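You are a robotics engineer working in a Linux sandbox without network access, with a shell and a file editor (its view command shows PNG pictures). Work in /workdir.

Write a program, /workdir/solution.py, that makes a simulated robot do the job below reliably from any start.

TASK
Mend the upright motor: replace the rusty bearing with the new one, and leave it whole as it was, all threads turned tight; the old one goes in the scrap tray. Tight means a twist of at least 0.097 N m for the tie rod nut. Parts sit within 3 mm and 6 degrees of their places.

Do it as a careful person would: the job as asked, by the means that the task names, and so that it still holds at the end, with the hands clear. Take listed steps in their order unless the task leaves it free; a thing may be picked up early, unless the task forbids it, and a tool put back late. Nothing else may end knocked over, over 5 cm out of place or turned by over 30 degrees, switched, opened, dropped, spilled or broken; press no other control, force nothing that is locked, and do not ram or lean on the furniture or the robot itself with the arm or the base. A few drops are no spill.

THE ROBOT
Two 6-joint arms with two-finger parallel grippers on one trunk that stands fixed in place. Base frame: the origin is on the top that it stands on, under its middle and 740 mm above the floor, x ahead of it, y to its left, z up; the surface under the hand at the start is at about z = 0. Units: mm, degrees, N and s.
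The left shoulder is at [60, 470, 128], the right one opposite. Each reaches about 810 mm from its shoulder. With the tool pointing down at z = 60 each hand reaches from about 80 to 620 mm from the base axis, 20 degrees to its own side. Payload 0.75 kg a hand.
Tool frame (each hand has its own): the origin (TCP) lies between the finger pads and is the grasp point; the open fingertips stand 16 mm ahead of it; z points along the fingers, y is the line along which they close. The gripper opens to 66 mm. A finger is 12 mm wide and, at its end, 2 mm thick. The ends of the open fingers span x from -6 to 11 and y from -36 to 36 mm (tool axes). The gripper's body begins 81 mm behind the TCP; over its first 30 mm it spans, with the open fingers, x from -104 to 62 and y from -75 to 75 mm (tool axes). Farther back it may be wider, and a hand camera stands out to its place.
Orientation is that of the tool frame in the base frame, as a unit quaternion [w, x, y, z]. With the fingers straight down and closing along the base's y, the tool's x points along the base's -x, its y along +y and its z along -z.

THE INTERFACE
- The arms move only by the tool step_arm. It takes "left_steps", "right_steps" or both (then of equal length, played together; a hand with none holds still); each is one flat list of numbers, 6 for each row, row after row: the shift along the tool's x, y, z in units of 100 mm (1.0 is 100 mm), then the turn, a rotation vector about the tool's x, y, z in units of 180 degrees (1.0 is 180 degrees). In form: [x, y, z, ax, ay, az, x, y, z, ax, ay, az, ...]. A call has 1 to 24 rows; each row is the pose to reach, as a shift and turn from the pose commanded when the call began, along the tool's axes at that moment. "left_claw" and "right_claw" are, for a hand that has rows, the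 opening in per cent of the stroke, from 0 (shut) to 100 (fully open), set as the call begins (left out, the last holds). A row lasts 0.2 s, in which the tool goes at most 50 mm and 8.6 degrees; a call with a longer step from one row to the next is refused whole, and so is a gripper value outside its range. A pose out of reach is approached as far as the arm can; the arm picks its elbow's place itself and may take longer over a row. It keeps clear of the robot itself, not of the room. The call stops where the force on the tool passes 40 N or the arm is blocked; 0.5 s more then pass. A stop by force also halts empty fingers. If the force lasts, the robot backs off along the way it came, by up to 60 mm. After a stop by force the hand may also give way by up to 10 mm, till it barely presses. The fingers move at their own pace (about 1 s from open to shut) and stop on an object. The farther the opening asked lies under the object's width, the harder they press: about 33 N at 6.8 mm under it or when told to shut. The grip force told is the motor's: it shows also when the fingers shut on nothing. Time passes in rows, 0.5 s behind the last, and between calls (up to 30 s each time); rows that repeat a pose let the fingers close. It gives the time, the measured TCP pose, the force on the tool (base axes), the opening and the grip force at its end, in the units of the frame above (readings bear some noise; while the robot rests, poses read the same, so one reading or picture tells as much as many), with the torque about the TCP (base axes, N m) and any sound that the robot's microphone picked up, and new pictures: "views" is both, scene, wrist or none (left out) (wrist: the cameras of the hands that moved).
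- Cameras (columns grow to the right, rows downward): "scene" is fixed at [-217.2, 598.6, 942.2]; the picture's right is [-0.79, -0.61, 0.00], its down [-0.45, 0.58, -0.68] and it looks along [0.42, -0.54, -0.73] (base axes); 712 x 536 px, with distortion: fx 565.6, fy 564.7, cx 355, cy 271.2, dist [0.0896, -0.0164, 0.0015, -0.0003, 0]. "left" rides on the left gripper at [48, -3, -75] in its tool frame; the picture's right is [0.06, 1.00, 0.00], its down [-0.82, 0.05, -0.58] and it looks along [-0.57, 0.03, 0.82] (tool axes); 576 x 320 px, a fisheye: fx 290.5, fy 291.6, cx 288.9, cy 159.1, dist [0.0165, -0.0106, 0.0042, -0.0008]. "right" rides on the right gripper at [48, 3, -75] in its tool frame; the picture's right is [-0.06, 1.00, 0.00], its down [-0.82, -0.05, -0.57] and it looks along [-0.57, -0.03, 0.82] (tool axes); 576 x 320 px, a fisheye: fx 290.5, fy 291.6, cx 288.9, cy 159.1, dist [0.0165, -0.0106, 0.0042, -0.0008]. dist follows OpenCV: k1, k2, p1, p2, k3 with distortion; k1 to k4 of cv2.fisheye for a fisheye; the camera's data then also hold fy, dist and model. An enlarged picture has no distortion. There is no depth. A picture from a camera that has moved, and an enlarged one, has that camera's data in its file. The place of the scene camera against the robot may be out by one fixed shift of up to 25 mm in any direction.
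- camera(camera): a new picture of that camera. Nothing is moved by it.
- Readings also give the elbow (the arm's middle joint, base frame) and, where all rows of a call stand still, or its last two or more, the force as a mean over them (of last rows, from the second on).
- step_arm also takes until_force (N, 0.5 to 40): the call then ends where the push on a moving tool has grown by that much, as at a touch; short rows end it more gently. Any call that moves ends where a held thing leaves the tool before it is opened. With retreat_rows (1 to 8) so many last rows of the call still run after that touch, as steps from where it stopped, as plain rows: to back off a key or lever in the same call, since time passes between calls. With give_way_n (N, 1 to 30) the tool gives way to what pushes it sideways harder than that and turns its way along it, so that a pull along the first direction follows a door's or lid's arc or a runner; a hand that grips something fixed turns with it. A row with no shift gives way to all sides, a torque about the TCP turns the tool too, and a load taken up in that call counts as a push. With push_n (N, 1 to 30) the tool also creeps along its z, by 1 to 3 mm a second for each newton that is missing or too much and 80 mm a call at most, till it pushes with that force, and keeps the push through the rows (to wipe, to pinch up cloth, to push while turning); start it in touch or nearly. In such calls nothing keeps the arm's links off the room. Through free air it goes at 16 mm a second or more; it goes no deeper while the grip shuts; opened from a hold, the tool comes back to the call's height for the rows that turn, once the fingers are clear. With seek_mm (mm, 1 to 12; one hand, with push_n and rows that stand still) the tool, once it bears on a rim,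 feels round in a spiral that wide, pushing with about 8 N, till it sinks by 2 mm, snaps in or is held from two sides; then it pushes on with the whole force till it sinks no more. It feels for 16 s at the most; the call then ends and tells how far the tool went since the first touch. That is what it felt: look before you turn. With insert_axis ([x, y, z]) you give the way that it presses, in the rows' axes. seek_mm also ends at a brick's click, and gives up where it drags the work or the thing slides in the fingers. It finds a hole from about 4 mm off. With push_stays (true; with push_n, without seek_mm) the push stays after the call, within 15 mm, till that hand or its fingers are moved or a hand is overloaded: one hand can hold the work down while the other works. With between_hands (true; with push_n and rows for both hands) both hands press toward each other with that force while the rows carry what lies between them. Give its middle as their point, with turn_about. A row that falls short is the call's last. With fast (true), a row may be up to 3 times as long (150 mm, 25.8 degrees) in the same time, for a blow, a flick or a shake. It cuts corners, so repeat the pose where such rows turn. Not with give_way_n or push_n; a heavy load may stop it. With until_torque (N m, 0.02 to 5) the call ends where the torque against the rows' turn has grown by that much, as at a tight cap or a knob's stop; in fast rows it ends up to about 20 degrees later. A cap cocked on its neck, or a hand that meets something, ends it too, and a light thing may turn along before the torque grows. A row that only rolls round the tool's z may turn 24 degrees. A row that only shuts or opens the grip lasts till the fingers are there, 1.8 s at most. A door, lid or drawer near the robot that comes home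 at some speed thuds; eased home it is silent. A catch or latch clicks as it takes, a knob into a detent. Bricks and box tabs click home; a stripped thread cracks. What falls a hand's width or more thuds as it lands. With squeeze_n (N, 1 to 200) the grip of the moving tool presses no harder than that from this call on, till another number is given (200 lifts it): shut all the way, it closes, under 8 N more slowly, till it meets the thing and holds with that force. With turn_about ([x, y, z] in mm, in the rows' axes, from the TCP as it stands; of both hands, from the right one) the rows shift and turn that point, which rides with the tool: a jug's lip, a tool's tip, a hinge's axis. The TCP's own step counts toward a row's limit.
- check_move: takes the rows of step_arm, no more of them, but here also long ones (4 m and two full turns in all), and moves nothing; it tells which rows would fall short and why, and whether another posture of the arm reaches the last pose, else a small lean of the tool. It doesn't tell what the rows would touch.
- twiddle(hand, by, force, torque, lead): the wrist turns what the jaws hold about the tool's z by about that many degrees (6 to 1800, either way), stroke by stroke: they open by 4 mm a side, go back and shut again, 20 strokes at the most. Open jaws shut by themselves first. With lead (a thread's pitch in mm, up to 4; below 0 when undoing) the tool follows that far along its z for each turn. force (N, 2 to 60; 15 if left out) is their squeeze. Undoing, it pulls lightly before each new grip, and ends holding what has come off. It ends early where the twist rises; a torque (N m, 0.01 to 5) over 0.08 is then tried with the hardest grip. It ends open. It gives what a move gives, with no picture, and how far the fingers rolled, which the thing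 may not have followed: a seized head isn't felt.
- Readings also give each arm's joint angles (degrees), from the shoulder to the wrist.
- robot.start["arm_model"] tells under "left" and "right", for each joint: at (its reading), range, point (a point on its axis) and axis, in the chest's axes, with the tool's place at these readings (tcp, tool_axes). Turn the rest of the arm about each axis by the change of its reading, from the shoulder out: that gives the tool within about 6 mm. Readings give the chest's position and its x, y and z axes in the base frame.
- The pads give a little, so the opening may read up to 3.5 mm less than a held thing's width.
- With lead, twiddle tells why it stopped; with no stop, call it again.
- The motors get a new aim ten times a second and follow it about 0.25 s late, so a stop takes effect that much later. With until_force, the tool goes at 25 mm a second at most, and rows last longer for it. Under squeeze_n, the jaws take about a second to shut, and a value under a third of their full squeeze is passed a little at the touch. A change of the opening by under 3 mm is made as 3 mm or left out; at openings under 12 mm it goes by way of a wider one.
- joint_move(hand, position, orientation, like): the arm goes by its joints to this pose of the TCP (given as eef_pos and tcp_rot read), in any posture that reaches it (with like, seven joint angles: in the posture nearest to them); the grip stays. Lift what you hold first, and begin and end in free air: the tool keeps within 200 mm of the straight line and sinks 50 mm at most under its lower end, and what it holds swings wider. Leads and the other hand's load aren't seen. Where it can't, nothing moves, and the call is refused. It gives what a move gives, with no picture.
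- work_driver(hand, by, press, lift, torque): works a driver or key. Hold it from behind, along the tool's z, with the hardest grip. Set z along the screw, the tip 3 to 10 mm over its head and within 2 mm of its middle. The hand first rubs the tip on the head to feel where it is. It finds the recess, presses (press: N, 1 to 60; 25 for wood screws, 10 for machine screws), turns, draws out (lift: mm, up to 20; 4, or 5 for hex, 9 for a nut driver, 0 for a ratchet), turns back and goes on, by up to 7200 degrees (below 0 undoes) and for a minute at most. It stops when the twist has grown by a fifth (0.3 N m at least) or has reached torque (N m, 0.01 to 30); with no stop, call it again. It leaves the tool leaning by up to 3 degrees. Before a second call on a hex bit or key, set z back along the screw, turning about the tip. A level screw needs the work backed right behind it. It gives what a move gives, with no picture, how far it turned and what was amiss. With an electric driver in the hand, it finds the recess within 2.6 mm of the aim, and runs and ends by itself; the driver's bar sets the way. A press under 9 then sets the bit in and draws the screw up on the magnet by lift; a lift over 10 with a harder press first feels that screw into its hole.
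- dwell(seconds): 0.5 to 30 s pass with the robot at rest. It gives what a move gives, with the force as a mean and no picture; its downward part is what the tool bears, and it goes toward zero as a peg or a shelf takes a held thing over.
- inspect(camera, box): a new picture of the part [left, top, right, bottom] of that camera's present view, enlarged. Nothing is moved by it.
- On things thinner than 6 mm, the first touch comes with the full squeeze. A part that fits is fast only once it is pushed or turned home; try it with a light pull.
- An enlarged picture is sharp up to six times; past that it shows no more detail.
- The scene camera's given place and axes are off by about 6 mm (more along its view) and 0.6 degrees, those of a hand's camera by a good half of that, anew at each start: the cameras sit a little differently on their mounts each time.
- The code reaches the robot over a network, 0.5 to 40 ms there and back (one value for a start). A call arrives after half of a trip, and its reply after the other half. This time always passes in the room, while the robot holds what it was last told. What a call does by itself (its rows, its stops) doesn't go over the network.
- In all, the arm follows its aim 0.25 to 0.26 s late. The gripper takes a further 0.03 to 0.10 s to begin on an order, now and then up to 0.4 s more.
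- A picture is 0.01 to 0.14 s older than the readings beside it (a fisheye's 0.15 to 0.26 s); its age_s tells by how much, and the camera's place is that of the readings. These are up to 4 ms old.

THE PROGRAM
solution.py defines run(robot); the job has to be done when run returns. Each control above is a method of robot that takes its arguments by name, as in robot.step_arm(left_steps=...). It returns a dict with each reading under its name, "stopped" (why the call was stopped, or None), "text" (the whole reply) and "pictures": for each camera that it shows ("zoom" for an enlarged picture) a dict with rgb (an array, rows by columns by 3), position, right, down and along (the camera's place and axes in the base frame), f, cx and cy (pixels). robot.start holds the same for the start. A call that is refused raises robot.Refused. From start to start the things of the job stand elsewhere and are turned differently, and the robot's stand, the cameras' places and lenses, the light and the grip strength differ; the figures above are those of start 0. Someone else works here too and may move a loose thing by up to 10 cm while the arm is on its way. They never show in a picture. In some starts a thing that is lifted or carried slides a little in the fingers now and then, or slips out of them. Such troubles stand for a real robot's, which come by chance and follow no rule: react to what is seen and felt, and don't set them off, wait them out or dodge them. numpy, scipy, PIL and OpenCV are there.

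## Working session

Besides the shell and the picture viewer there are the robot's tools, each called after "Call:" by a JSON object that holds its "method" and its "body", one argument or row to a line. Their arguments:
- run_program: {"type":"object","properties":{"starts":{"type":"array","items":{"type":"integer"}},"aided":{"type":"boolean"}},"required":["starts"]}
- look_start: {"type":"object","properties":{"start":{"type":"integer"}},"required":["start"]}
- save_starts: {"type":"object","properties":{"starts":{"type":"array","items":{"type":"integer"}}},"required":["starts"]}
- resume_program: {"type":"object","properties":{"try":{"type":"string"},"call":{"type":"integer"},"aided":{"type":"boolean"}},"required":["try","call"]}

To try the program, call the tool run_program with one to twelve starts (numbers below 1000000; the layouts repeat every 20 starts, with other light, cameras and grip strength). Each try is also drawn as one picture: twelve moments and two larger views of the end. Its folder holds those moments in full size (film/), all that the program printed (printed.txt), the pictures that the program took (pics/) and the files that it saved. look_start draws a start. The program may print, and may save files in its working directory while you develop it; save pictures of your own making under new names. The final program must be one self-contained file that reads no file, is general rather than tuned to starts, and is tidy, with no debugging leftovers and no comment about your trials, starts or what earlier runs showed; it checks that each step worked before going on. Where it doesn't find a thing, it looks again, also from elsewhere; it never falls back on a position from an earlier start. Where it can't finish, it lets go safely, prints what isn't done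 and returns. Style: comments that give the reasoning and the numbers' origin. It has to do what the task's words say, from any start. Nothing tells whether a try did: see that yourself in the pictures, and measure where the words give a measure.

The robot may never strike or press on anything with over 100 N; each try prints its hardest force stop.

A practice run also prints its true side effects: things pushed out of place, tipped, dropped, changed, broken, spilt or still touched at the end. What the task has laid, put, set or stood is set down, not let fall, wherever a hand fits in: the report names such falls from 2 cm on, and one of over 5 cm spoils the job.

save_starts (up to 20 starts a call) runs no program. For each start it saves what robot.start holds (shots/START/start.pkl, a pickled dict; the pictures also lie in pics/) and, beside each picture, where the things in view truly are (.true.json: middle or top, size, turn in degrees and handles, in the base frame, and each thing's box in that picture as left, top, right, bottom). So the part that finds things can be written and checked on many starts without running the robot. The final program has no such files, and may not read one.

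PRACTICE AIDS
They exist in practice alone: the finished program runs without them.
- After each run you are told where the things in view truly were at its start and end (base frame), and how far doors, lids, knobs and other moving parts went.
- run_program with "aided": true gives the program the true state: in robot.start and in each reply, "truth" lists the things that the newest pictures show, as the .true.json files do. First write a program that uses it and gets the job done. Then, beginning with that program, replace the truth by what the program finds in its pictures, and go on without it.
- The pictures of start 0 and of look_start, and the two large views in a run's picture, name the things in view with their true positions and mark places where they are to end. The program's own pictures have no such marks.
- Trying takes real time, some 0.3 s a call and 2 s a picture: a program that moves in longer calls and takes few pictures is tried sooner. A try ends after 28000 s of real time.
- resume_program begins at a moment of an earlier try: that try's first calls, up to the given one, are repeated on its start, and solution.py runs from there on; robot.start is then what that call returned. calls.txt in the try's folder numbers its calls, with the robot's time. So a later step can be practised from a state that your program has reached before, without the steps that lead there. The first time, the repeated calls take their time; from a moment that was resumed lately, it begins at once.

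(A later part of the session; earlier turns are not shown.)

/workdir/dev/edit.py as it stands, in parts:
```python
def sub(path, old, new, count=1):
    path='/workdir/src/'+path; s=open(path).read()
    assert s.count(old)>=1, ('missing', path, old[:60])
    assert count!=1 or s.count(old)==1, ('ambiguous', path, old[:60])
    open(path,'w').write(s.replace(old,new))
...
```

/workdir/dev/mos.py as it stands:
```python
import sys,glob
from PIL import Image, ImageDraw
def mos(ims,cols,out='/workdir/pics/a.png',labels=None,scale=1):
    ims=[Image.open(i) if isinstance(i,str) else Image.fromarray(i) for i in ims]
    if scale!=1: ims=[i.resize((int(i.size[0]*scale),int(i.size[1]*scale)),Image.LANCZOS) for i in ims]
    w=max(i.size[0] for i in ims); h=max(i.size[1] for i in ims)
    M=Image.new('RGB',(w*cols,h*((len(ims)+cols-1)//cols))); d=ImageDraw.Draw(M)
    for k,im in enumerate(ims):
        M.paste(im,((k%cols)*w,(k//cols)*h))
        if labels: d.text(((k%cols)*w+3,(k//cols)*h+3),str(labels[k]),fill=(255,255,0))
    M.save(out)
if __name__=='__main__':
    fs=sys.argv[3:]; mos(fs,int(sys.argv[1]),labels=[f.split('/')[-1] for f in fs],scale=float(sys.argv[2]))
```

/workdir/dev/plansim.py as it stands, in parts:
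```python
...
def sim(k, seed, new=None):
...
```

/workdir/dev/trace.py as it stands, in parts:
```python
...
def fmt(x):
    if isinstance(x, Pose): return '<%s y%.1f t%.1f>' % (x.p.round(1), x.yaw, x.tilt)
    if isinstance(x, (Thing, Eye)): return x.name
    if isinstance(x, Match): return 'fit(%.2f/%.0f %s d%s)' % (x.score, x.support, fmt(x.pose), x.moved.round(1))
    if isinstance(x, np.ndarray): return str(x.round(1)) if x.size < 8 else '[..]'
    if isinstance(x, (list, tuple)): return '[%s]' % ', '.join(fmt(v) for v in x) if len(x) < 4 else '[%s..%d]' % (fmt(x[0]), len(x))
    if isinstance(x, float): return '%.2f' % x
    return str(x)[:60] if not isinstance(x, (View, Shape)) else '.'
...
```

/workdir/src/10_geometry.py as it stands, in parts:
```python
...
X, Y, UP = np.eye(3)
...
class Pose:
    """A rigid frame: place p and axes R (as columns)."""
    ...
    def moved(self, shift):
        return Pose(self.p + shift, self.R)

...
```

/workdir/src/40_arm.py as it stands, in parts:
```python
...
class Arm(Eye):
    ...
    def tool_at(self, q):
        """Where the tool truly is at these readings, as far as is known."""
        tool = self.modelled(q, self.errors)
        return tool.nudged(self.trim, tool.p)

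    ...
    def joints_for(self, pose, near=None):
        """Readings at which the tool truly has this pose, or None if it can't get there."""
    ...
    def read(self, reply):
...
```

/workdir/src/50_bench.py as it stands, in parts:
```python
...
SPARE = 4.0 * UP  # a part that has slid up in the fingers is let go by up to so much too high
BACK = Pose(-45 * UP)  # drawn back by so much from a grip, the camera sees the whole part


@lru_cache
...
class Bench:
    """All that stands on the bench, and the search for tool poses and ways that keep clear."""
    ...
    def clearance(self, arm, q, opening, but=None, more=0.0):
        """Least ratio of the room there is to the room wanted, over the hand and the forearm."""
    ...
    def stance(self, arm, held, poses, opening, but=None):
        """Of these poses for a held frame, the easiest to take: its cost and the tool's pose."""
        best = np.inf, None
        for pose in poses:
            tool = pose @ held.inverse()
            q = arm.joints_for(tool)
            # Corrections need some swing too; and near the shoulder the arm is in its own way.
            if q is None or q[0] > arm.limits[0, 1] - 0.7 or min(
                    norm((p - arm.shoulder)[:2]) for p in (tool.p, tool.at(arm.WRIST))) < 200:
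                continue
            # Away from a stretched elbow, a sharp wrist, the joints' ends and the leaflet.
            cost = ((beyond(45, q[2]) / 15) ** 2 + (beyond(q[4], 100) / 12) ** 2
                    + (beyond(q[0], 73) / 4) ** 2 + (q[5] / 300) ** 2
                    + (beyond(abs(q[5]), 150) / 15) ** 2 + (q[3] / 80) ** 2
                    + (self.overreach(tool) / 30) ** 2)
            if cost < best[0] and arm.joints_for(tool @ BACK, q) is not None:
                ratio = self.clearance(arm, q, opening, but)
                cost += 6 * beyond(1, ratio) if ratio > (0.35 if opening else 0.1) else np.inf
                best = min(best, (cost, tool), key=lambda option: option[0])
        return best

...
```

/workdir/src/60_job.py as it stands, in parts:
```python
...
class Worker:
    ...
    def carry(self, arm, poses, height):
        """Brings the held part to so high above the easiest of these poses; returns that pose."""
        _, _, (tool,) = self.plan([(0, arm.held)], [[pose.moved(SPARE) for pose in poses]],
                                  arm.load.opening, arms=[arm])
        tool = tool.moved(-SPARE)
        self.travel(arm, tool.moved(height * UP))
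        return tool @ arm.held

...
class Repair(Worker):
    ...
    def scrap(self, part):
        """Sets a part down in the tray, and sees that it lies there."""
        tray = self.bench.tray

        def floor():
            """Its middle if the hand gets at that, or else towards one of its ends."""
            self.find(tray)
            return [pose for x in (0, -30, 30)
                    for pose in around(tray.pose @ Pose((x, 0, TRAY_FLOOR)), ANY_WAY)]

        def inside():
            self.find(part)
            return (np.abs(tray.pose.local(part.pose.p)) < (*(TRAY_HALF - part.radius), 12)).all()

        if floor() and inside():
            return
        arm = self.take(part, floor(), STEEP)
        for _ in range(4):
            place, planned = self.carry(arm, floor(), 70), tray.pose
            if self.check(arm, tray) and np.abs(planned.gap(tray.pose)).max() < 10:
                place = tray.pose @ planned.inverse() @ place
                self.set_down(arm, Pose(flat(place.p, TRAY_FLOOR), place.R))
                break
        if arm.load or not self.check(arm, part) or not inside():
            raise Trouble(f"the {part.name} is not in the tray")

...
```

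```bash
cd /workdir; sed -n 312,335p src/60_job.py; cat dev/plansim.py; cat dev/trace.py; cat dev/harness.py dev/main.py dev/build.sh
```

```text
    def set_down(self, arm, place):
        """Lowers the held part on to a place that it hovers over, till it bears."""
        part = arm.load
        self.check_hold(arm)
        goal = place @ arm.held.inverse()
        arm.line(goal.moved(6 * UP), mm=12, until_force=25)
        if (arm.tool @ arm.held).p[2] < place.p[2] + 11:
            arm.shift((goal.p[2] - 3 - arm.tool.p[2]) * UP)  # 3 mm too deep press with 8 N
        if (arm.tool @ arm.held).p[2] > place.p[2] + 6 or not part.held_in(arm.width):
            raise Trouble(f"the {part.name} has not been set down as it should")
        self.release(arm)

    def insert(self, arm):
        """Puts the held part on its rod or shaft, as far as it goes without turning."""
        part, bench = arm.load, self.bench
        hover = part.entry + 14 - part.rest
        seat = self.carry(arm, around(bench.seat(part, part.rest), part.alike), hover)

        def at(z):
            return Pose(flat(seat.p, z), seat.R) @ arm.held.inverse()

        for _ in range(4):
            if part is not bench.shield:  # which hides the motor; earlier sightings serve then
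"""Offline test of the planning: perfect vision, ideal arms. usage: plansim.py layouts... """
exec(open('/workdir/dev/lib.py').read()); exec(open('/workdir/dev/trace.py').read())
import json, traceback
class Fake:
    class Refused(Exception): pass
    def __init__(s, k): s.start = pickle.load(open(f'/workdir/shots/{k}/start.pkl', 'rb')); s.n = 0
NEW = {0:(27,-95),1:(52,-149),2:(82,72),3:(132,-89),4:(3,-141),5:(293,-49),6:(221,-35),7:(133,-52),8:(69,-78),9:(15,-113),10:(215,-53),11:(33,-255),12:(88,-122),13:(181,-298),14:(84,-43),15:(91,-134),16:(165,-87),17:(112,-71),18:(155,-3),19:(21,-180)}
def truth_of(k):
    T = {}
    for c in ('left', 'right', 'scene'):
        for t in json.load(open(f'/workdir/shots/{k}/pics/000_{c}.true.json'))['things']: T[t['name']] = t
    return T
S = {}
def leaf_dist(P):
    L = S['leaf']; Q = L.local(P)   # x along the board, y depth (front at -96)
    d = np.maximum.reduce([(-96 + 0.5 * Q[..., 2] - Q[..., 1]) / 1.118, np.abs(Q[..., 0]) - 210, Q[..., 2] - 265, Q[..., 1] - 96])
    return d
def note(arm, q):
    tool = arm.tool_at(q); P = tool.at(hand_points(arm.width)[0])
    if arm.load: P = np.vstack([P, (tool @ arm.held).at(arm.load.outline())])
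    P = np.vstack([P, np.linspace(tool.p, tool.at(arm.WRIST), 5)])
    d = leaf_dist(P).min()
    if d < S['leafmin'][0]: S['leafmin'] = (round(d), S['step'], tool.p.round())
def play(self, aims, claw=None, **o):
    if claw is not None: self.width = claw
    if o.get('until_force') == 38: self.snapped = True; return 'force'
    off = self.aim - self.q; self.aim = np.array(aims[-1]); self.q = self.aim - off; note(self, self.q)
    self.twist = 0.3 if S.get('tight') and S['tight']() else 0
def drive(self, path, mm=35, claw=None, **o):
    if claw is not None: self.width = claw
    for a, b in zip([self.q] + list(path), path):
        for q in self.ramp(a, b, 25): note(self, q)
    self.q = np.array(path[-1]); self.aim = self.aim_for(self.q)
Arm.play, Arm.drive = play, drive
Arm.get_in_step = Arm.calibrate = Arm.rest = Arm.relax = lambda s: None
Arm.learn_sag = lambda s, q: None
Arm.settle = lambda s, goal, *a, **k: s.line(goal)
Arm.lower = lambda s, goal, *a, **k: s.line(goal)
Worker.fix = lambda *a: None; Worker.check_hold = lambda *a: None
def check(s, arm, t):
    if s.bench.mounted(t) and not isinstance(t, Nut): t.pose = s.bench.seat(t)
    return True
Worker.check = check
def shut(s, arm, part): arm.width = part.width
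_drag = Worker.drag
def drag(s, part): p = part.pose.p; _drag(s, part); S['out'].append('DRAG%s>%s' % (p[:2].round(), part.pose.p[:2].round()))
Worker.drag = drag
Worker.shut = shut
def bare(s, arm, place, r):
    s.watch(place, 160 + 1.5 * r, [arm]); ok = leaf_dist(place[None])[0] * 1.118 > r; g = place + r * np.concatenate([radial(np.arange(0, 360, 10.)) * k for k in (.3, .6, .8, 1)]); s.bench.clutter += list(g[leaf_dist(g) < 0]); S['out'].append('bare%s%s' % (place[:2].astype(int), '' if ok else 'NO')); return ok
Worker.bare = bare
_plan = Bench.plan
def plan(s, arms, grips, stops, opening, but=None):
    c, way = _plan(s, arms, grips, stops, opening, but)
    if but is not None and len(S['out']) < 40 and sys._getframe(1).f_code.co_name != 'slide' and sys._getframe(2).f_code.co_name != 'free_spot': S['out'].append('%s:%s' % (but.name[:3], '%s%.0f/%.1f' % (way[0].name[0], way[2][0].tilt, c) if way else '-'))
    return c, way
Bench.plan = plan
def sim(k, seed, new=None):
    rng = np.random.default_rng(seed); T = truth_of(k); job = Repair(Fake(k)); b = job.bench
    lf = T['leaflet']; L = upright(flat(lf['centre']), lf['yaw'])
    if L.R[0, 1] < 0: L = upright(L.p, lf['yaw'] + 180)
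    S.update(leaf=L, leafmin=(999,), step='ready', out=[], tight=None)
    for arm in job.arms:
        if seed: arm.errors[:] = rng.normal(size=9) * [.5, .3, .3, 2.5, 1.5, 3, 4, 4, .3]
        job.park(arm)
    b.motor.pose = upright(flat(T['ribbed end shield']['centre']) + (flat(rng.normal(size=2) * 3) if seed else 0))
    tr = T['scrap tray']; b.tray.pose = upright(flat(tr.get('centre') or tr['top']), tr['yaw']); b.new.pose = upright(flat(NEW[k] if new is None else new))
    for part in (*b.nuts, b.shield): part.pose = b.seat(part)
    job.arms.sort(key=lambda arm: norm(arm.shoulder - b.motor.pose.p))
    for arm in job.arms:
        for turns in (ANY_WAY, *np.split(ANY_WAY, 4)):
            with suppress(Trouble): job.watch(flat(b.motor.pose.p, 135), 200, [arm], turns)
    t0 = time.process_time(); bad = []
    for name, step in job.steps()[3:]:
        S['step'] = name
        if 'screw' in name: nut = step.args[0]; S['tight'] = lambda: nut.pose is not None and nut.pose.p[2] <= NUT_SEAT and job.arm.width < 14
        try: step()
        except Trouble as e: bad.append(f'{name}: {e}'); job.arm.load = None; break
    return '%2d %s leaf%s cpu%.0f | %s' % (k, 'FAIL ' + str(bad) if bad else 'ok', S['leafmin'], time.process_time() - t0, ' '.join(S['out']))
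if __name__ == '__main__':
    seed = int(sys.argv[1])
    for k in map(int, sys.argv[2:]): print(sim(k, seed), flush=True)


# ======== tracing
DEPTH = [0]; CUR = {}; NPIC = [0]; KEEP = [True]
def fmt(x):
    if isinstance(x, Pose): return '<%s y%.1f t%.1f>' % (x.p.round(1), x.yaw, x.tilt)
    if isinstance(x, (Thing, Eye)): return x.name
    if isinstance(x, Match): return 'fit(%.2f/%.0f %s d%s)' % (x.score, x.support, fmt(x.pose), x.moved.round(1))
    if isinstance(x, np.ndarray): return str(x.round(1)) if x.size < 8 else '[..]'
    if isinstance(x, (list, tuple)): return '[%s]' % ', '.join(fmt(v) for v in x) if len(x) < 4 else '[%s..%d]' % (fmt(x[0]), len(x))
    if isinstance(x, float): return '%.2f' % x
    return str(x)[:60] if not isinstance(x, (View, Shape)) else '.'
def traced(cls, name, pre=False, post=None):
    f = getattr(cls, name)
    def g(self, *a, **k):
        head = '%s(%s)' % (name, ', '.join(fmt(x) for x in a)); ind = ' ' * DEPTH[0]
        if pre: log('%s> %s  #%d' % (ind, head, CUR['r'].n))
        DEPTH[0] += 1; n0 = CUR['r'].n; t0 = time.process_time()
        try: out = f(self, *a, **k)
        except Trouble as e: log('%s! %s: %s' % (ind, name, e)); raise
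        finally: DEPTH[0] -= 1
        if not pre or out is not None or post: log('%s%s -> %s %s (%dc %.1fs)' % (ind, '< ' + name if pre else head, fmt(out), post(self, a, out) if post else '', CUR['r'].n - n0, time.process_time() - t0))
        return out
    setattr(cls, name, g)
def st(a): return 'q%s lag%s F%s w%.1f tip%s' % (a.q.round(1), (a.aim - a.q).round(2), np.round(a.robot.last.get(a.name + '_wrist_force', [0]), 0), a.width, a.tool.at(TIP * UP).round(1)) + (' foot' + fmt(a.tool @ a.held) if a.load else '')
def dump(m, tag):
    NPIC[0] += 1; name = 'v%03d_%s' % (NPIC[0] + CUR.get('base', 0), tag.replace(' ', '_'))
    if isinstance(m, Match):
        try:
            P, uv, along, J = m.linearise(); _, o, s = m.view.edges_across(uv, along, 3); m.uv, m.w = uv, (s * np.exp(-.5 * (o / .8) ** 2)).max(1)
        except Exception: pass
        draw(m, name, 1); v = m.view
    else: v = m; cv2.imwrite(name + '.jpg', v.rgb[..., ::-1])
    if KEEP[0]:
        import copy; w = copy.copy(v); w.image = w._edge_maps = None; w.rgb = cv2.imencode('.jpg', v.rgb, [1, 95])[1]; w.free = cv2.imencode('.png', v.free)[1]
        with open(name + '.vw', 'wb') as f: _P(f).dump((w, m.pose if isinstance(m, Match) else None))
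    return name[:4]
def loadvw(path):
    v, pose = _U(open(path, 'rb')).load(); v.rgb = cv2.imdecode(v.rgb, 1); v.free = cv2.imdecode(v.free, 0); v.image = cv2.GaussianBlur(v.rgb.astype(np.float32), (0, 0), .7); return v, pose
def trace_all():
    for n in ('spot', 'search', 'find', 'free_spot', 'take', 'lift', 'carry', 'release', 'set_down', 'insert', 'press', 'recover', 'put_aside', 'drag', 'grasp'): traced(Worker, n, True)
    for n in ('learn',): traced(Repair, n, True, lambda s, a, o: 'err %s motor %s' % (a[0].errors, fmt(s.bench.motor.pose)))
    traced(Repair, 'wrench'); traced(Repair, 'grip_nut', False, lambda s, a, o: st(a[0]))
    traced(Repair, 'turn_nut', False, lambda s, a, o: 'tw %.2f w %.1f q6 %.1f z %.2f' % (a[0].twist, a[0].width, a[0].q[5], a[1].pose.p[2]))
    traced(Worker, 'travel', False, lambda s, a, o: st(a[0])); traced(Worker, 'bare', False, lambda s, a, o: dump(CUR['view'], 'bare'))
    traced(Worker, 'check', False, lambda s, a, o: fmt(a[1].pose) + ' ' + fmt(CUR['best']) + ' ' + dump(CUR['best'], a[1].name))
    def pf(s, a, o):
        m = CUR['match']; return ('' if o else 'FAILED ' + fmt(m)) + dump(m, 'fix') + ' trim%s' % a[0].trim
    traced(Worker, 'fix', False, pf)
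    def ph(s, a, o): return dump(CUR['match'], 'hold') + ' %.2f held %s %s d%s ' % (CUR['match'].score, a[0].held.p, angles(a[0].held.R @ np.diag([-1, 1, -1.])).round(1), CUR['match'].moved.round(1)) + st(a[0])
    traced(Worker, 'check_hold', False, ph)
    traced(Thing, 'match_found', False, lambda s, a, o: s.name + ' ' + dump(o, s.name)); traced(Bench, 'slide')
    fm = Thing.match
    def match(self, *a): CUR['best'] = fm(self, *a); return CUR['best']
    Thing.match = match
    traced(Thing, 'candidates', False, lambda s, a, o: ' '.join(str(p[:2].round()) for p in o[:5]) + ' ' + dump(a[0], 'wide'))
    traced(Arm, 'settle', False, lambda s, a, o: 'gap%s' % s.tool.gap(a[0]))
    traced(Arm, 'lower', False, lambda s, a, o: st(s))
    traced(Arm, 'shift', False, lambda s, a, o: st(s)); traced(Arm, 'calibrate', False, lambda s, a, o: '%.2f %s' % (CUR['match'].score, s.mount.p))
    f = Match.refine
    def refine(self, *a): CUR['match'] = self; return f(self, *a)
    Match.refine = refine
    f2 = Eye.look
    def look(self, *a): CUR['view'] = f2(self, *a); return CUR['view']
    Eye.look = look


# ======== development harness
import pickle, sys, os, time
np.set_printoptions(precision=2, suppress=True, linewidth=200)
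LOG = None
def log(*a):
    global LOG
    if LOG is None: LOG = open('log.txt', 'a')
    print(*a, file=LOG, flush=True)
class Rec:
    def __init__(s, robot, n=0): s.r = robot; s.start = robot.start; s.Refused = robot.Refused; s.n = n; s.last = robot.start
    def __getattr__(s, name):
        def f(**kw):
            s.n += 1; r = getattr(s.r, name)(**kw); s.last = r
            extra = [l for l in r['text'].split('\n') if not l.startswith(('left_', 'right_', 'chest', 't:', 'left joints allow', 'right joints allow'))] if name in ('step_arm', 'dwell', 'twiddle') else []
            if extra: log('   CALL', s.n, name, {k: v for k, v in kw.items() if 'steps' not in k}, '->', ' / '.join(extra)[:400])
            return r
        return f
def draw(m, name, k=1.5):
    v = m.view; im = cv2.resize(v.rgb, None, fx=k, fy=k, interpolation=cv2.INTER_CUBIC)
    for p, w in zip(getattr(m, 'uv', []), getattr(m, 'w', [])): cv2.circle(im, tuple(int(x) for x in ((p + .5) * k - .5) * 16), 14, (0, 255, 0) if w > .1 else (255, 0, 0), -1, 16, 4)
    cs, _ = cv2.findContours(1 - v.free, cv2.RETR_EXTERNAL, cv2.CHAIN_APPROX_SIMPLE); cv2.polylines(im, [(c * k).astype(np.int32) for c in cs], True, (255, 255, 0), 1)
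    cv2.imwrite(name + '.jpg', im[..., ::-1])
class _P(pickle.Pickler):
    def persistent_id(s, o):
        if isinstance(o, Rec): return ('robot',)
        if isinstance(o, type) and globals().get(o.__name__) is o: return ('class', o.__name__)
        return None
    def reducer_override(s, o):
        t = type(o)
        if globals().get(t.__name__) is t and not isinstance(o, Rec) and hasattr(o, '__dict__'): return (object.__new__, (t,), o.__dict__)
        return NotImplemented
class _U(pickle.Unpickler):
    robot = None
    def persistent_load(s, k): return s.robot if k[0] == 'robot' else globals()[k[1]]
def save(robot, name, state):
    robot.dwell(seconds=0.5)
    with open('ck_%.1f_%.0f.pkl' % (robot.last['t'], robot.last['left_eef_pos'][0]), 'wb') as f: _P(f).dump((robot.n, name, state))
    log('CHECKPOINT', name, 'call', robot.n, 't', robot.last['t'])
def load(robot, path=None):
    import glob
    if path is None: path = sorted(glob.glob('/workdir/runs/*/ck_%.1f_%.0f.pkl' % (robot.start['t'], robot.start['left_eef_pos'][0])))[-1]
    u = _U(open(path, 'rb')); u.robot = robot; n, name, state = u.load()
    if robot is not None: robot.n = n; log('RESUMED', path, name)
    return name, state
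def truth(robot, names=None):
    r = robot.camera(camera='scene')
    T = r.get('truth', [])
    for t in T:
        if names is None or any(n in t['name'] for n in names): log('   TRUE', t['name'], t.get('centre'), t.get('size'), 'yaw', t.get('yaw'), 'tilt', t.get('tilt'))
    return T
SHOT = [0]
def shot(arm, name, box=None):
    v = arm.look(box); SHOT[0] += 1; name = '%02d_%s' % (SHOT[0], name)
    cv2.imwrite(name + '.jpg', v.rgb[..., ::-1])
    with open(name + '.view', 'wb') as f: _P(f).dump((v, arm.tool, arm.mount, arm.width))
    return v
def loadview(path):
    u = _U(open(path, 'rb')); return u.load()

def run(robot):
    import traceback
    robot = CUR['r'] = Rec(robot); trace_all(); first = 0; T0 = time.time()
    if robot.start['t'] > 0:
        first, job = load(robot); CUR['base'] = 500
    else: job = Repair(robot)
    for i, (name, step) in enumerate(job.steps()):
        if i < first: continue
        if i and i > first: save(robot, i, job)
        if i >= STOP: break
        log('==== STEP', i, name, '#%d' % robot.n, 'wall %.0f' % (time.time() - T0), time.strftime('%H:%M:%S'))
        for attempt in range(TRIES):
            try: step(); break
            except Trouble as e:
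                print(name, '-', e); log('TROUBLE', e); truth(robot)
                if attempt == TRIES - 1: return
                with suppress(Trouble): job.recover()
            except Exception: log(traceback.format_exc()); raise
        if robot.last.get('truth') is not None and i > 2: truth(robot, ['nut', 'bearing', 'shield'])
    job.park(job.arm); print('done', robot.n); log('END wall %.0f' % (time.time() - T0))
#!/bin/bash
# usage: build.sh [extra files]: concatenates the sources into solution.py
cd /workdir; cat $(ls src/[0-9]*.py) "$@" > solution.py; python3 -m py_compile solution.py
```

```bash
cd /workdir; cat dev/lib.py; cat > /tmp/d2.py <<'EOF'
__name__='x'
exec(open('/workdir/dev/plansim.py').read())
_route = Bench.route
def route(s, arm, end, opening):
    r = _route(s, arm, end, opening)
    if r is None:
        print('noroute', arm.name, arm.q, end, fmt(arm.tool), fmt(arm.tool_at(end)), 'clr end', s.clearance(arm, end, opening), s.clearance(arm, end, opening, more=12))
        tool = arm.tool_at(end)
        for dz in (-70,-66,-40,-20,0,20,40,80,120):
            q = arm.joints_for(tool.moved(dz*UP), end)
            print(dz, q, None if q is None else (s.clearance(arm, q, opening), s.clearance(arm,q,52)))
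    return r
Bench.route = route
print(sim(2, 0))
EOF
python3 /tmp/d2.py
```

```text
import glob as _g, sys
sys.path.insert(0,'/workdir/dev')
for _f in sorted(_g.glob('/workdir/src/[0-9]*.py'))+['/workdir/dev/harness.py']: exec(compile(open(_f).read(),_f,'exec'))
from mos import mos
def over(m,k=1.5):
    v=m.view; im=cv2.resize(v.rgb,None,fx=k,fy=k,interpolation=cv2.INTER_CUBIC)
    for p,w in zip(getattr(m,'uv',[]),getattr(m,'w',[])): cv2.circle(im,tuple(int(x) for x in ((p+.5)*k-.5)*16),14,(0,255,0) if w>.1 else (255,0,0),-1,16,4)
    return im
def hough(views,rs,zs,at=(0,0),n=120,hide=None):
    H=np.zeros((len(zs),len(rs))); e=radial(np.arange(n)*360/n)
    for v in views:
        gx,gy=(cv2.Sobel(v.image,cv2.CV_32F,*k,scale=.25) for k in((1,0),(0,1)))
        for i,z in enumerate(zs):
            P=flat(at,z)+rs[:,None,None]*e; u=v.project(P).astype(np.float32); t=unit(v.project(P+.05*np.cross(UP,e))-u)
            g=norm(cv2.remap(gx,u[...,0],u[...,1],1)*-t[...,1:]+cv2.remap(gy,u[...,0],u[...,1],1)*t[...,:1]); ok=v.shows(u)
            H[i]+=(g/(g+25)*ok).sum(1)/np.maximum(ok.sum(1),n/3)
    return H/len(views)
def peaks(H,rs,zs,k=14):
    from scipy.ndimage import maximum_filter
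    I=np.argwhere((H==maximum_filter(H,(15,7)))); I=sorted(I,key=lambda i:-H[tuple(i)])[:k]
    return sorted([(round(float(rs[j]),2),round(float(zs[i]),2),round(float(H[i,j]),2)) for i,j in I])
 2 FAIL ['put the rusty bearing in the scrap tray: the left arm has no clear way to [219. -94.  93.]'] leaf(136, 'take the first nut off', array([250., 400.,  17.])) cpu10 | end:l0/0.1 end:r16/1.4 bare[210 300] fir:l0/0.0 bare[250 400] sec:l0/0.0 bare[130 220] end:l0/0.1 end:r16/1.4 bare[ 110 -240] end:r16/1.4 rus:l0/1.2
```

```bash
cd /workdir; cat dev/edit.py; python3 - <<'EOF'
exec(open('/workdir/dev/edit.py').read())
sub(B, """            if cost < best[0] and arm.joints_for(tool @ BACK, q) is not None:
""", """            if cost < best[0] and all(arm.joints_for(away, q) is not None
                                      for away in (tool @ BACK, tool.moved(HOVER * UP))):
""")
sub(B, """BACK = Pose(-45 * UP)  # drawn back by so much from a grip, the camera sees the whole part
""", """BACK = Pose(-45 * UP)  # drawn back by so much from a grip, the camera sees the whole part
HOVER = 45.0  # lifted by so much, a part is well clear of the tray's rim, or of the rods
""")
sub(J, "self.carry(arm, floor(), 70)", "self.carry(arm, floor(), HOVER)")
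EOF
(python3 dev/plansim.py 0 0 1 2 3 4 5 6 7 8 9 > /tmp/a.txt &  python3 dev/plansim.py 0 10 11 12 13 14 15 16 17 18 19 > /tmp/b.txt; wait); cat /tmp/a.txt /tmp/b.txt
```

```text
def sub(path, old, new, count=1):
    path='/workdir/src/'+path; s=open(path).read()
    assert s.count(old)>=1, ('missing', path, old[:60])
    assert count!=1 or s.count(old)==1, ('ambiguous', path, old[:60])
    open(path,'w').write(s.replace(old,new))
def between(path, a, b, new):
    path='/workdir/src/'+path; s=open(path).read()
    assert s.count(a)==1, ('start', a, s.count(a)); i=s.index(a); j=s.index(b,i+1) if b else len(s)
    open(path,'w').write(s[:i]+new+s[j:])
A,B,J='40_arm.py','50_bench.py','60_job.py'
 0 ok leaf(172, 'take the end shield off', array([212., 298.,  27.])) cpu14 | end:l0/0.1 end:r16/1.4 bare[210 300] fir:l0/0.0 bare[210 -40] sec:l0/0.0 bare[250 -60] end:l0/0.1 end:r16/1.4 bare[210 300] end:l0/0.1 rus:r16/1.1 new:- new:- new:r40/5.7 bare[  90 -240] new:r40/6.2 new:r16/0.7 new:l0/0.0 end:l0/0.1 fir:l0/0.0 fir:l0/0.0 sec:l4/0.3 sec:l0/0.0
 1 FAIL ['put the end shield on: no hand gets at [ 200. -100.  129.]'] leaf(55, 'put the new bearing on', array([265., 172.,  14.])) cpu17 | end:r0/0.1 end:l16/1.4 bare[130 140] fir:l0/0.1 bare[210  40] sec:r0/0.3 bare[ 130 -240] end:r0/0.1 end:l16/1.4 bare[130 180] end:l16/1.4 rus:r4/0.4 new:- new:r36/4.8 new:- bare[270 180] new:r36/9.1 new:l16/2.1 new:r0/0.0 end:l16/1.7
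 2 FAIL ['put the end shield on: no hand gets at [200. 100. 129.]'] leaf(136, 'take the first nut off', array([250., 400.,  17.])) cpu73 | end:l0/0.1 end:r16/1.4 bare[210 300] fir:l0/0.0 bare[250 400] sec:l0/0.0 bare[130 220] end:l0/0.1 end:r16/1.4 bare[ 110 -240] end:r16/1.4 rus:l0/1.2 new:- new:- new:- new:r50/6.9 DRAG[82. 72.]>[ 82. -78.] new:r24/1.4 new:l0/0.0 end:r16/1.7
 3 ok leaf(107, 'take the first nut off', array([230., -80.,  17.])) cpu13 | end:l8/0.2 end:r16/0.6 bare[150 260] fir:l1/0.8 bare[230 -80] sec:r7/23.1 bare[ 190 -120] end:l8/0.2 end:r16/0.6 bare[150 260] end:l8/0.2 rus:r16/1.0 new:r16/0.7 new:l8/0.2 end:l8/0.2 fir:l4/0.3 fir:l1/0.8 sec:r12/0.8 sec:r7/22.3
 4 ok leaf(57, 'take the first nut off', array([197., -46., 186.])) cpu16 | end:l8/0.2 end:r16/0.6 bare[150 260] fir:l1/0.8 bare[230 -80] sec:r7/23.1 bare[ 170 -120] end:l8/0.2 end:r16/0.6 bare[150 260] end:l8/0.2 rus:r16/1.0 new:- new:- new:r44/5.8 bare[ 130 -100] new:r44/7.4 new:r16/0.7 new:l8/0.2 end:l8/0.2 fir:l4/0.3 fir:l1/0.8 sec:r12/0.8 sec:r7/22.3
 5 ok leaf(118, 'take the end shield off', array([212., 298.,  27.])) cpu12 | end:l0/0.1 end:r16/1.4 bare[210 300] fir:l0/0.0 bare[210 -60] sec:l0/0.0 bare[130 220] end:l0/0.1 end:r16/1.4 bare[210 300] end:l0/0.1 rus:r16/1.0 new:l4/3.5 new:l0/0.0 end:l0/0.1 fir:l0/0.1 fir:l0/0.0 sec:l0/0.9 sec:l0/0.0
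 6 ok leaf(99, 'take the end shield off', array([212., 298.,  27.])) cpu12 | end:l0/0.1 end:r16/1.4 bare[210 300] fir:l0/0.0 bare[210 -80] sec:l0/0.0 bare[130 220] end:l0/0.1 end:r16/1.4 bare[210 300] end:l0/0.1 rus:r16/1.2 new:l4/0.4 new:l0/0.0 end:l0/0.1 fir:l4/0.1 fir:l0/0.0 sec:l0/0.9 sec:l0/0.0
 7 ok leaf(72, 'take the end shield off', array([212., 298.,  27.])) cpu12 | end:l0/0.1 end:r16/1.4 bare[210 300] fir:l0/0.0 bare[210 -60] sec:l0/0.0 bare[130 220] end:l0/0.1 end:r16/1.4 bare[210 300] end:l0/0.1 rus:r16/1.2 new:r16/0.8 new:l0/0.0 end:l0/0.1 fir:l0/0.1 fir:l0/0.0 sec:l0/0.9 sec:l0/0.0
 8 ok leaf(81, 'take the end shield off', array([212., 298.,  27.])) cpu12 | end:l0/0.1 end:r16/1.4 bare[210 300] fir:l0/0.0 bare[210 -40] sec:l0/0.0 bare[130 220] end:l0/0.1 end:r16/1.4 bare[210 300] end:l0/0.1 rus:r16/1.1 new:r24/1.8 new:l0/0.0 end:l0/0.1 fir:l8/1.3 fir:l0/0.0 sec:l0/0.9 sec:l0/0.0
 9 FAIL ['put the end shield on: no hand gets at [200. 100. 129.]'] leaf(32, 'take the second nut off', array([210., 320.,  17.])) cpu15 | end:l0/0.1 end:r16/1.4 bare[210 300]NO bare[190 300]NO bare[  90 -260] fir:l0/0.3 bare[170 260] sec:l0/0.0 bare[210 320] end:l0/0.1 end:r16/1.4 bare[  90 -260] end:r16/1.4 rus:r16/0.8 new:- new:- new:r40/5.9 bare[ 230 -340] new:r40/6.5 new:r16/0.9 new:l0/0.0 end:r16/1.7
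10 ok leaf(78, 'take the end shield off', array([212., 298.,  27.])) cpu12 | end:l0/0.1 end:r16/1.4 bare[210 300] fir:l0/0.0 bare[250 -80] sec:l0/0.0 bare[130 220] end:l0/0.1 end:r16/1.4 bare[210 300] end:l0/0.1 rus:r16/1.2 new:l0/0.3 new:l0/0.0 end:l0/0.1 fir:l4/0.4 fir:l0/0.0 sec:l0/0.9 sec:l0/0.0
11 ok leaf(129, 'take the first nut off', array([210., 320.,  17.])) cpu11 | end:r0/0.1 end:l0/0.1 bare[130 220] fir:l0/0.0 bare[210 320] sec:r0/0.3 bare[ 130 -280] end:r0/0.1 end:l0/0.1 bare[130 220] end:l4/0.1 rus:r0/0.3 new:r24/1.3 new:r0/0.0 end:l4/0.4 fir:l0/0.0 fir:l0/0.0 sec:r0/0.3 sec:r0/0.0
12 ok leaf(130, 'take the first nut off', array([230., 360.,  17.])) cpu12 | end:l0/0.1 end:r0/0.3 bare[150 260] fir:l0/0.0 bare[230 360] sec:l0/0.1 bare[250 220] end:l0/0.1 end:r0/0.3 bare[130 260] end:l0/0.1 rus:r4/0.6 new:r20/0.9 new:l0/0.0 end:l0/0.1 fir:l0/0.2 fir:l0/0.0 sec:l4/0.4 sec:l0/0.1
13 ok leaf(121, 'take the second nut off', array([250., 220.,  17.])) cpu11 | end:l0/0.1 end:r0/0.3 bare[150 260] fir:l0/0.0 bare[230 360] sec:l0/0.1 bare[250 220] end:l0/0.1 end:r0/0.3 bare[130 260] end:l0/0.1 rus:r4/0.5 new:r4/0.1 new:l0/0.0 end:l0/0.1 fir:l0/0.2 fir:l0/0.0 sec:l4/0.4 sec:l0/0.1
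14 FAIL ['put the end shield on: no hand gets at [200. 100. 129.]'] leaf(33, 'take the first nut off', array([250., 400.,  17.])) cpu11 | end:l0/0.1 end:r16/1.4 bare[210 300] fir:l0/0.0 bare[250 400] sec:l0/0.0 bare[130 220] end:l0/0.1 end:r16/1.4 bare[  90 -240] end:r16/1.4 rus:r16/0.8 new:r24/1.6 new:l0/0.0 end:r16/1.7
15 ok leaf(76, 'take the end shield off', array([212., 298.,  27.])) cpu11 | end:l0/0.1 end:r16/1.4 bare[210 300] fir:l0/0.0 bare[210 -60] sec:l0/0.0 bare[130 220] end:l0/0.1 end:r16/1.4 bare[210 300] end:l0/0.1 rus:r16/1.2 new:r16/0.9 new:l0/0.0 end:l0/0.1 fir:l0/0.1 fir:l0/0.0 sec:l0/0.9 sec:l0/0.0
16 ok leaf(72, 'take the end shield off', array([212., 298.,  27.])) cpu10 | end:l0/0.1 end:r16/1.4 bare[210 300] fir:l0/0.0 bare[210 -40] sec:l0/0.0 bare[210 -80] end:l0/0.1 end:r16/1.4 bare[210 300] end:l0/0.1 rus:r16/1.2 new:r16/0.7 new:l0/0.0 end:l0/0.1 fir:l0/0.0 fir:l0/0.0 sec:l4/0.1 sec:l0/0.0
17 ok leaf(69, 'take the end shield off', array([213., 297.,  27.])) cpu12 | end:l4/0.1 end:r24/2.0 bare[210 300] fir:l0/0.0 bare[210 -60] sec:l6/17.3 bare[210 -20] end:l4/0.1 end:r24/2.0 bare[210 300] end:l4/0.1 rus:r20/2.1 new:r20/1.1 new:l4/0.1 end:l4/0.1 fir:l0/0.1 fir:l0/0.0 sec:l12/0.3 sec:l6/16.5
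18 ok leaf(135, 'take the end shield off', array([212., 298.,  27.])) cpu11 | end:l0/0.1 end:r20/1.5 bare[210 300] fir:l0/0.0 bare[210 -40] sec:l0/0.0 bare[210 -80] end:l0/0.1 end:r20/1.5 bare[210 300] end:l0/0.1 rus:r16/1.0 new:r24/1.4 new:l0/0.0 end:l0/0.1 fir:l0/0.0 fir:l0/0.0 sec:l0/0.2 sec:l0/0.0
19 ok leaf(104, 'take the end shield off', array([212., 298.,  27.])) cpu14 | end:l0/0.1 end:r16/1.4 bare[210 300] fir:l0/0.0 bare[210 -60] sec:l0/0.0 bare[130 220] end:l0/0.1 end:r16/1.4 bare[210 300] end:l0/0.1 rus:r16/1.2 new:- new:- new:r32/2.1 bare[ 110 -220] new:r32/2.1 new:r16/0.7 new:l0/0.0 end:l0/0.1 fir:l0/0.1 fir:l0/0.0 sec:l0/0.9 sec:l0/0.0
```

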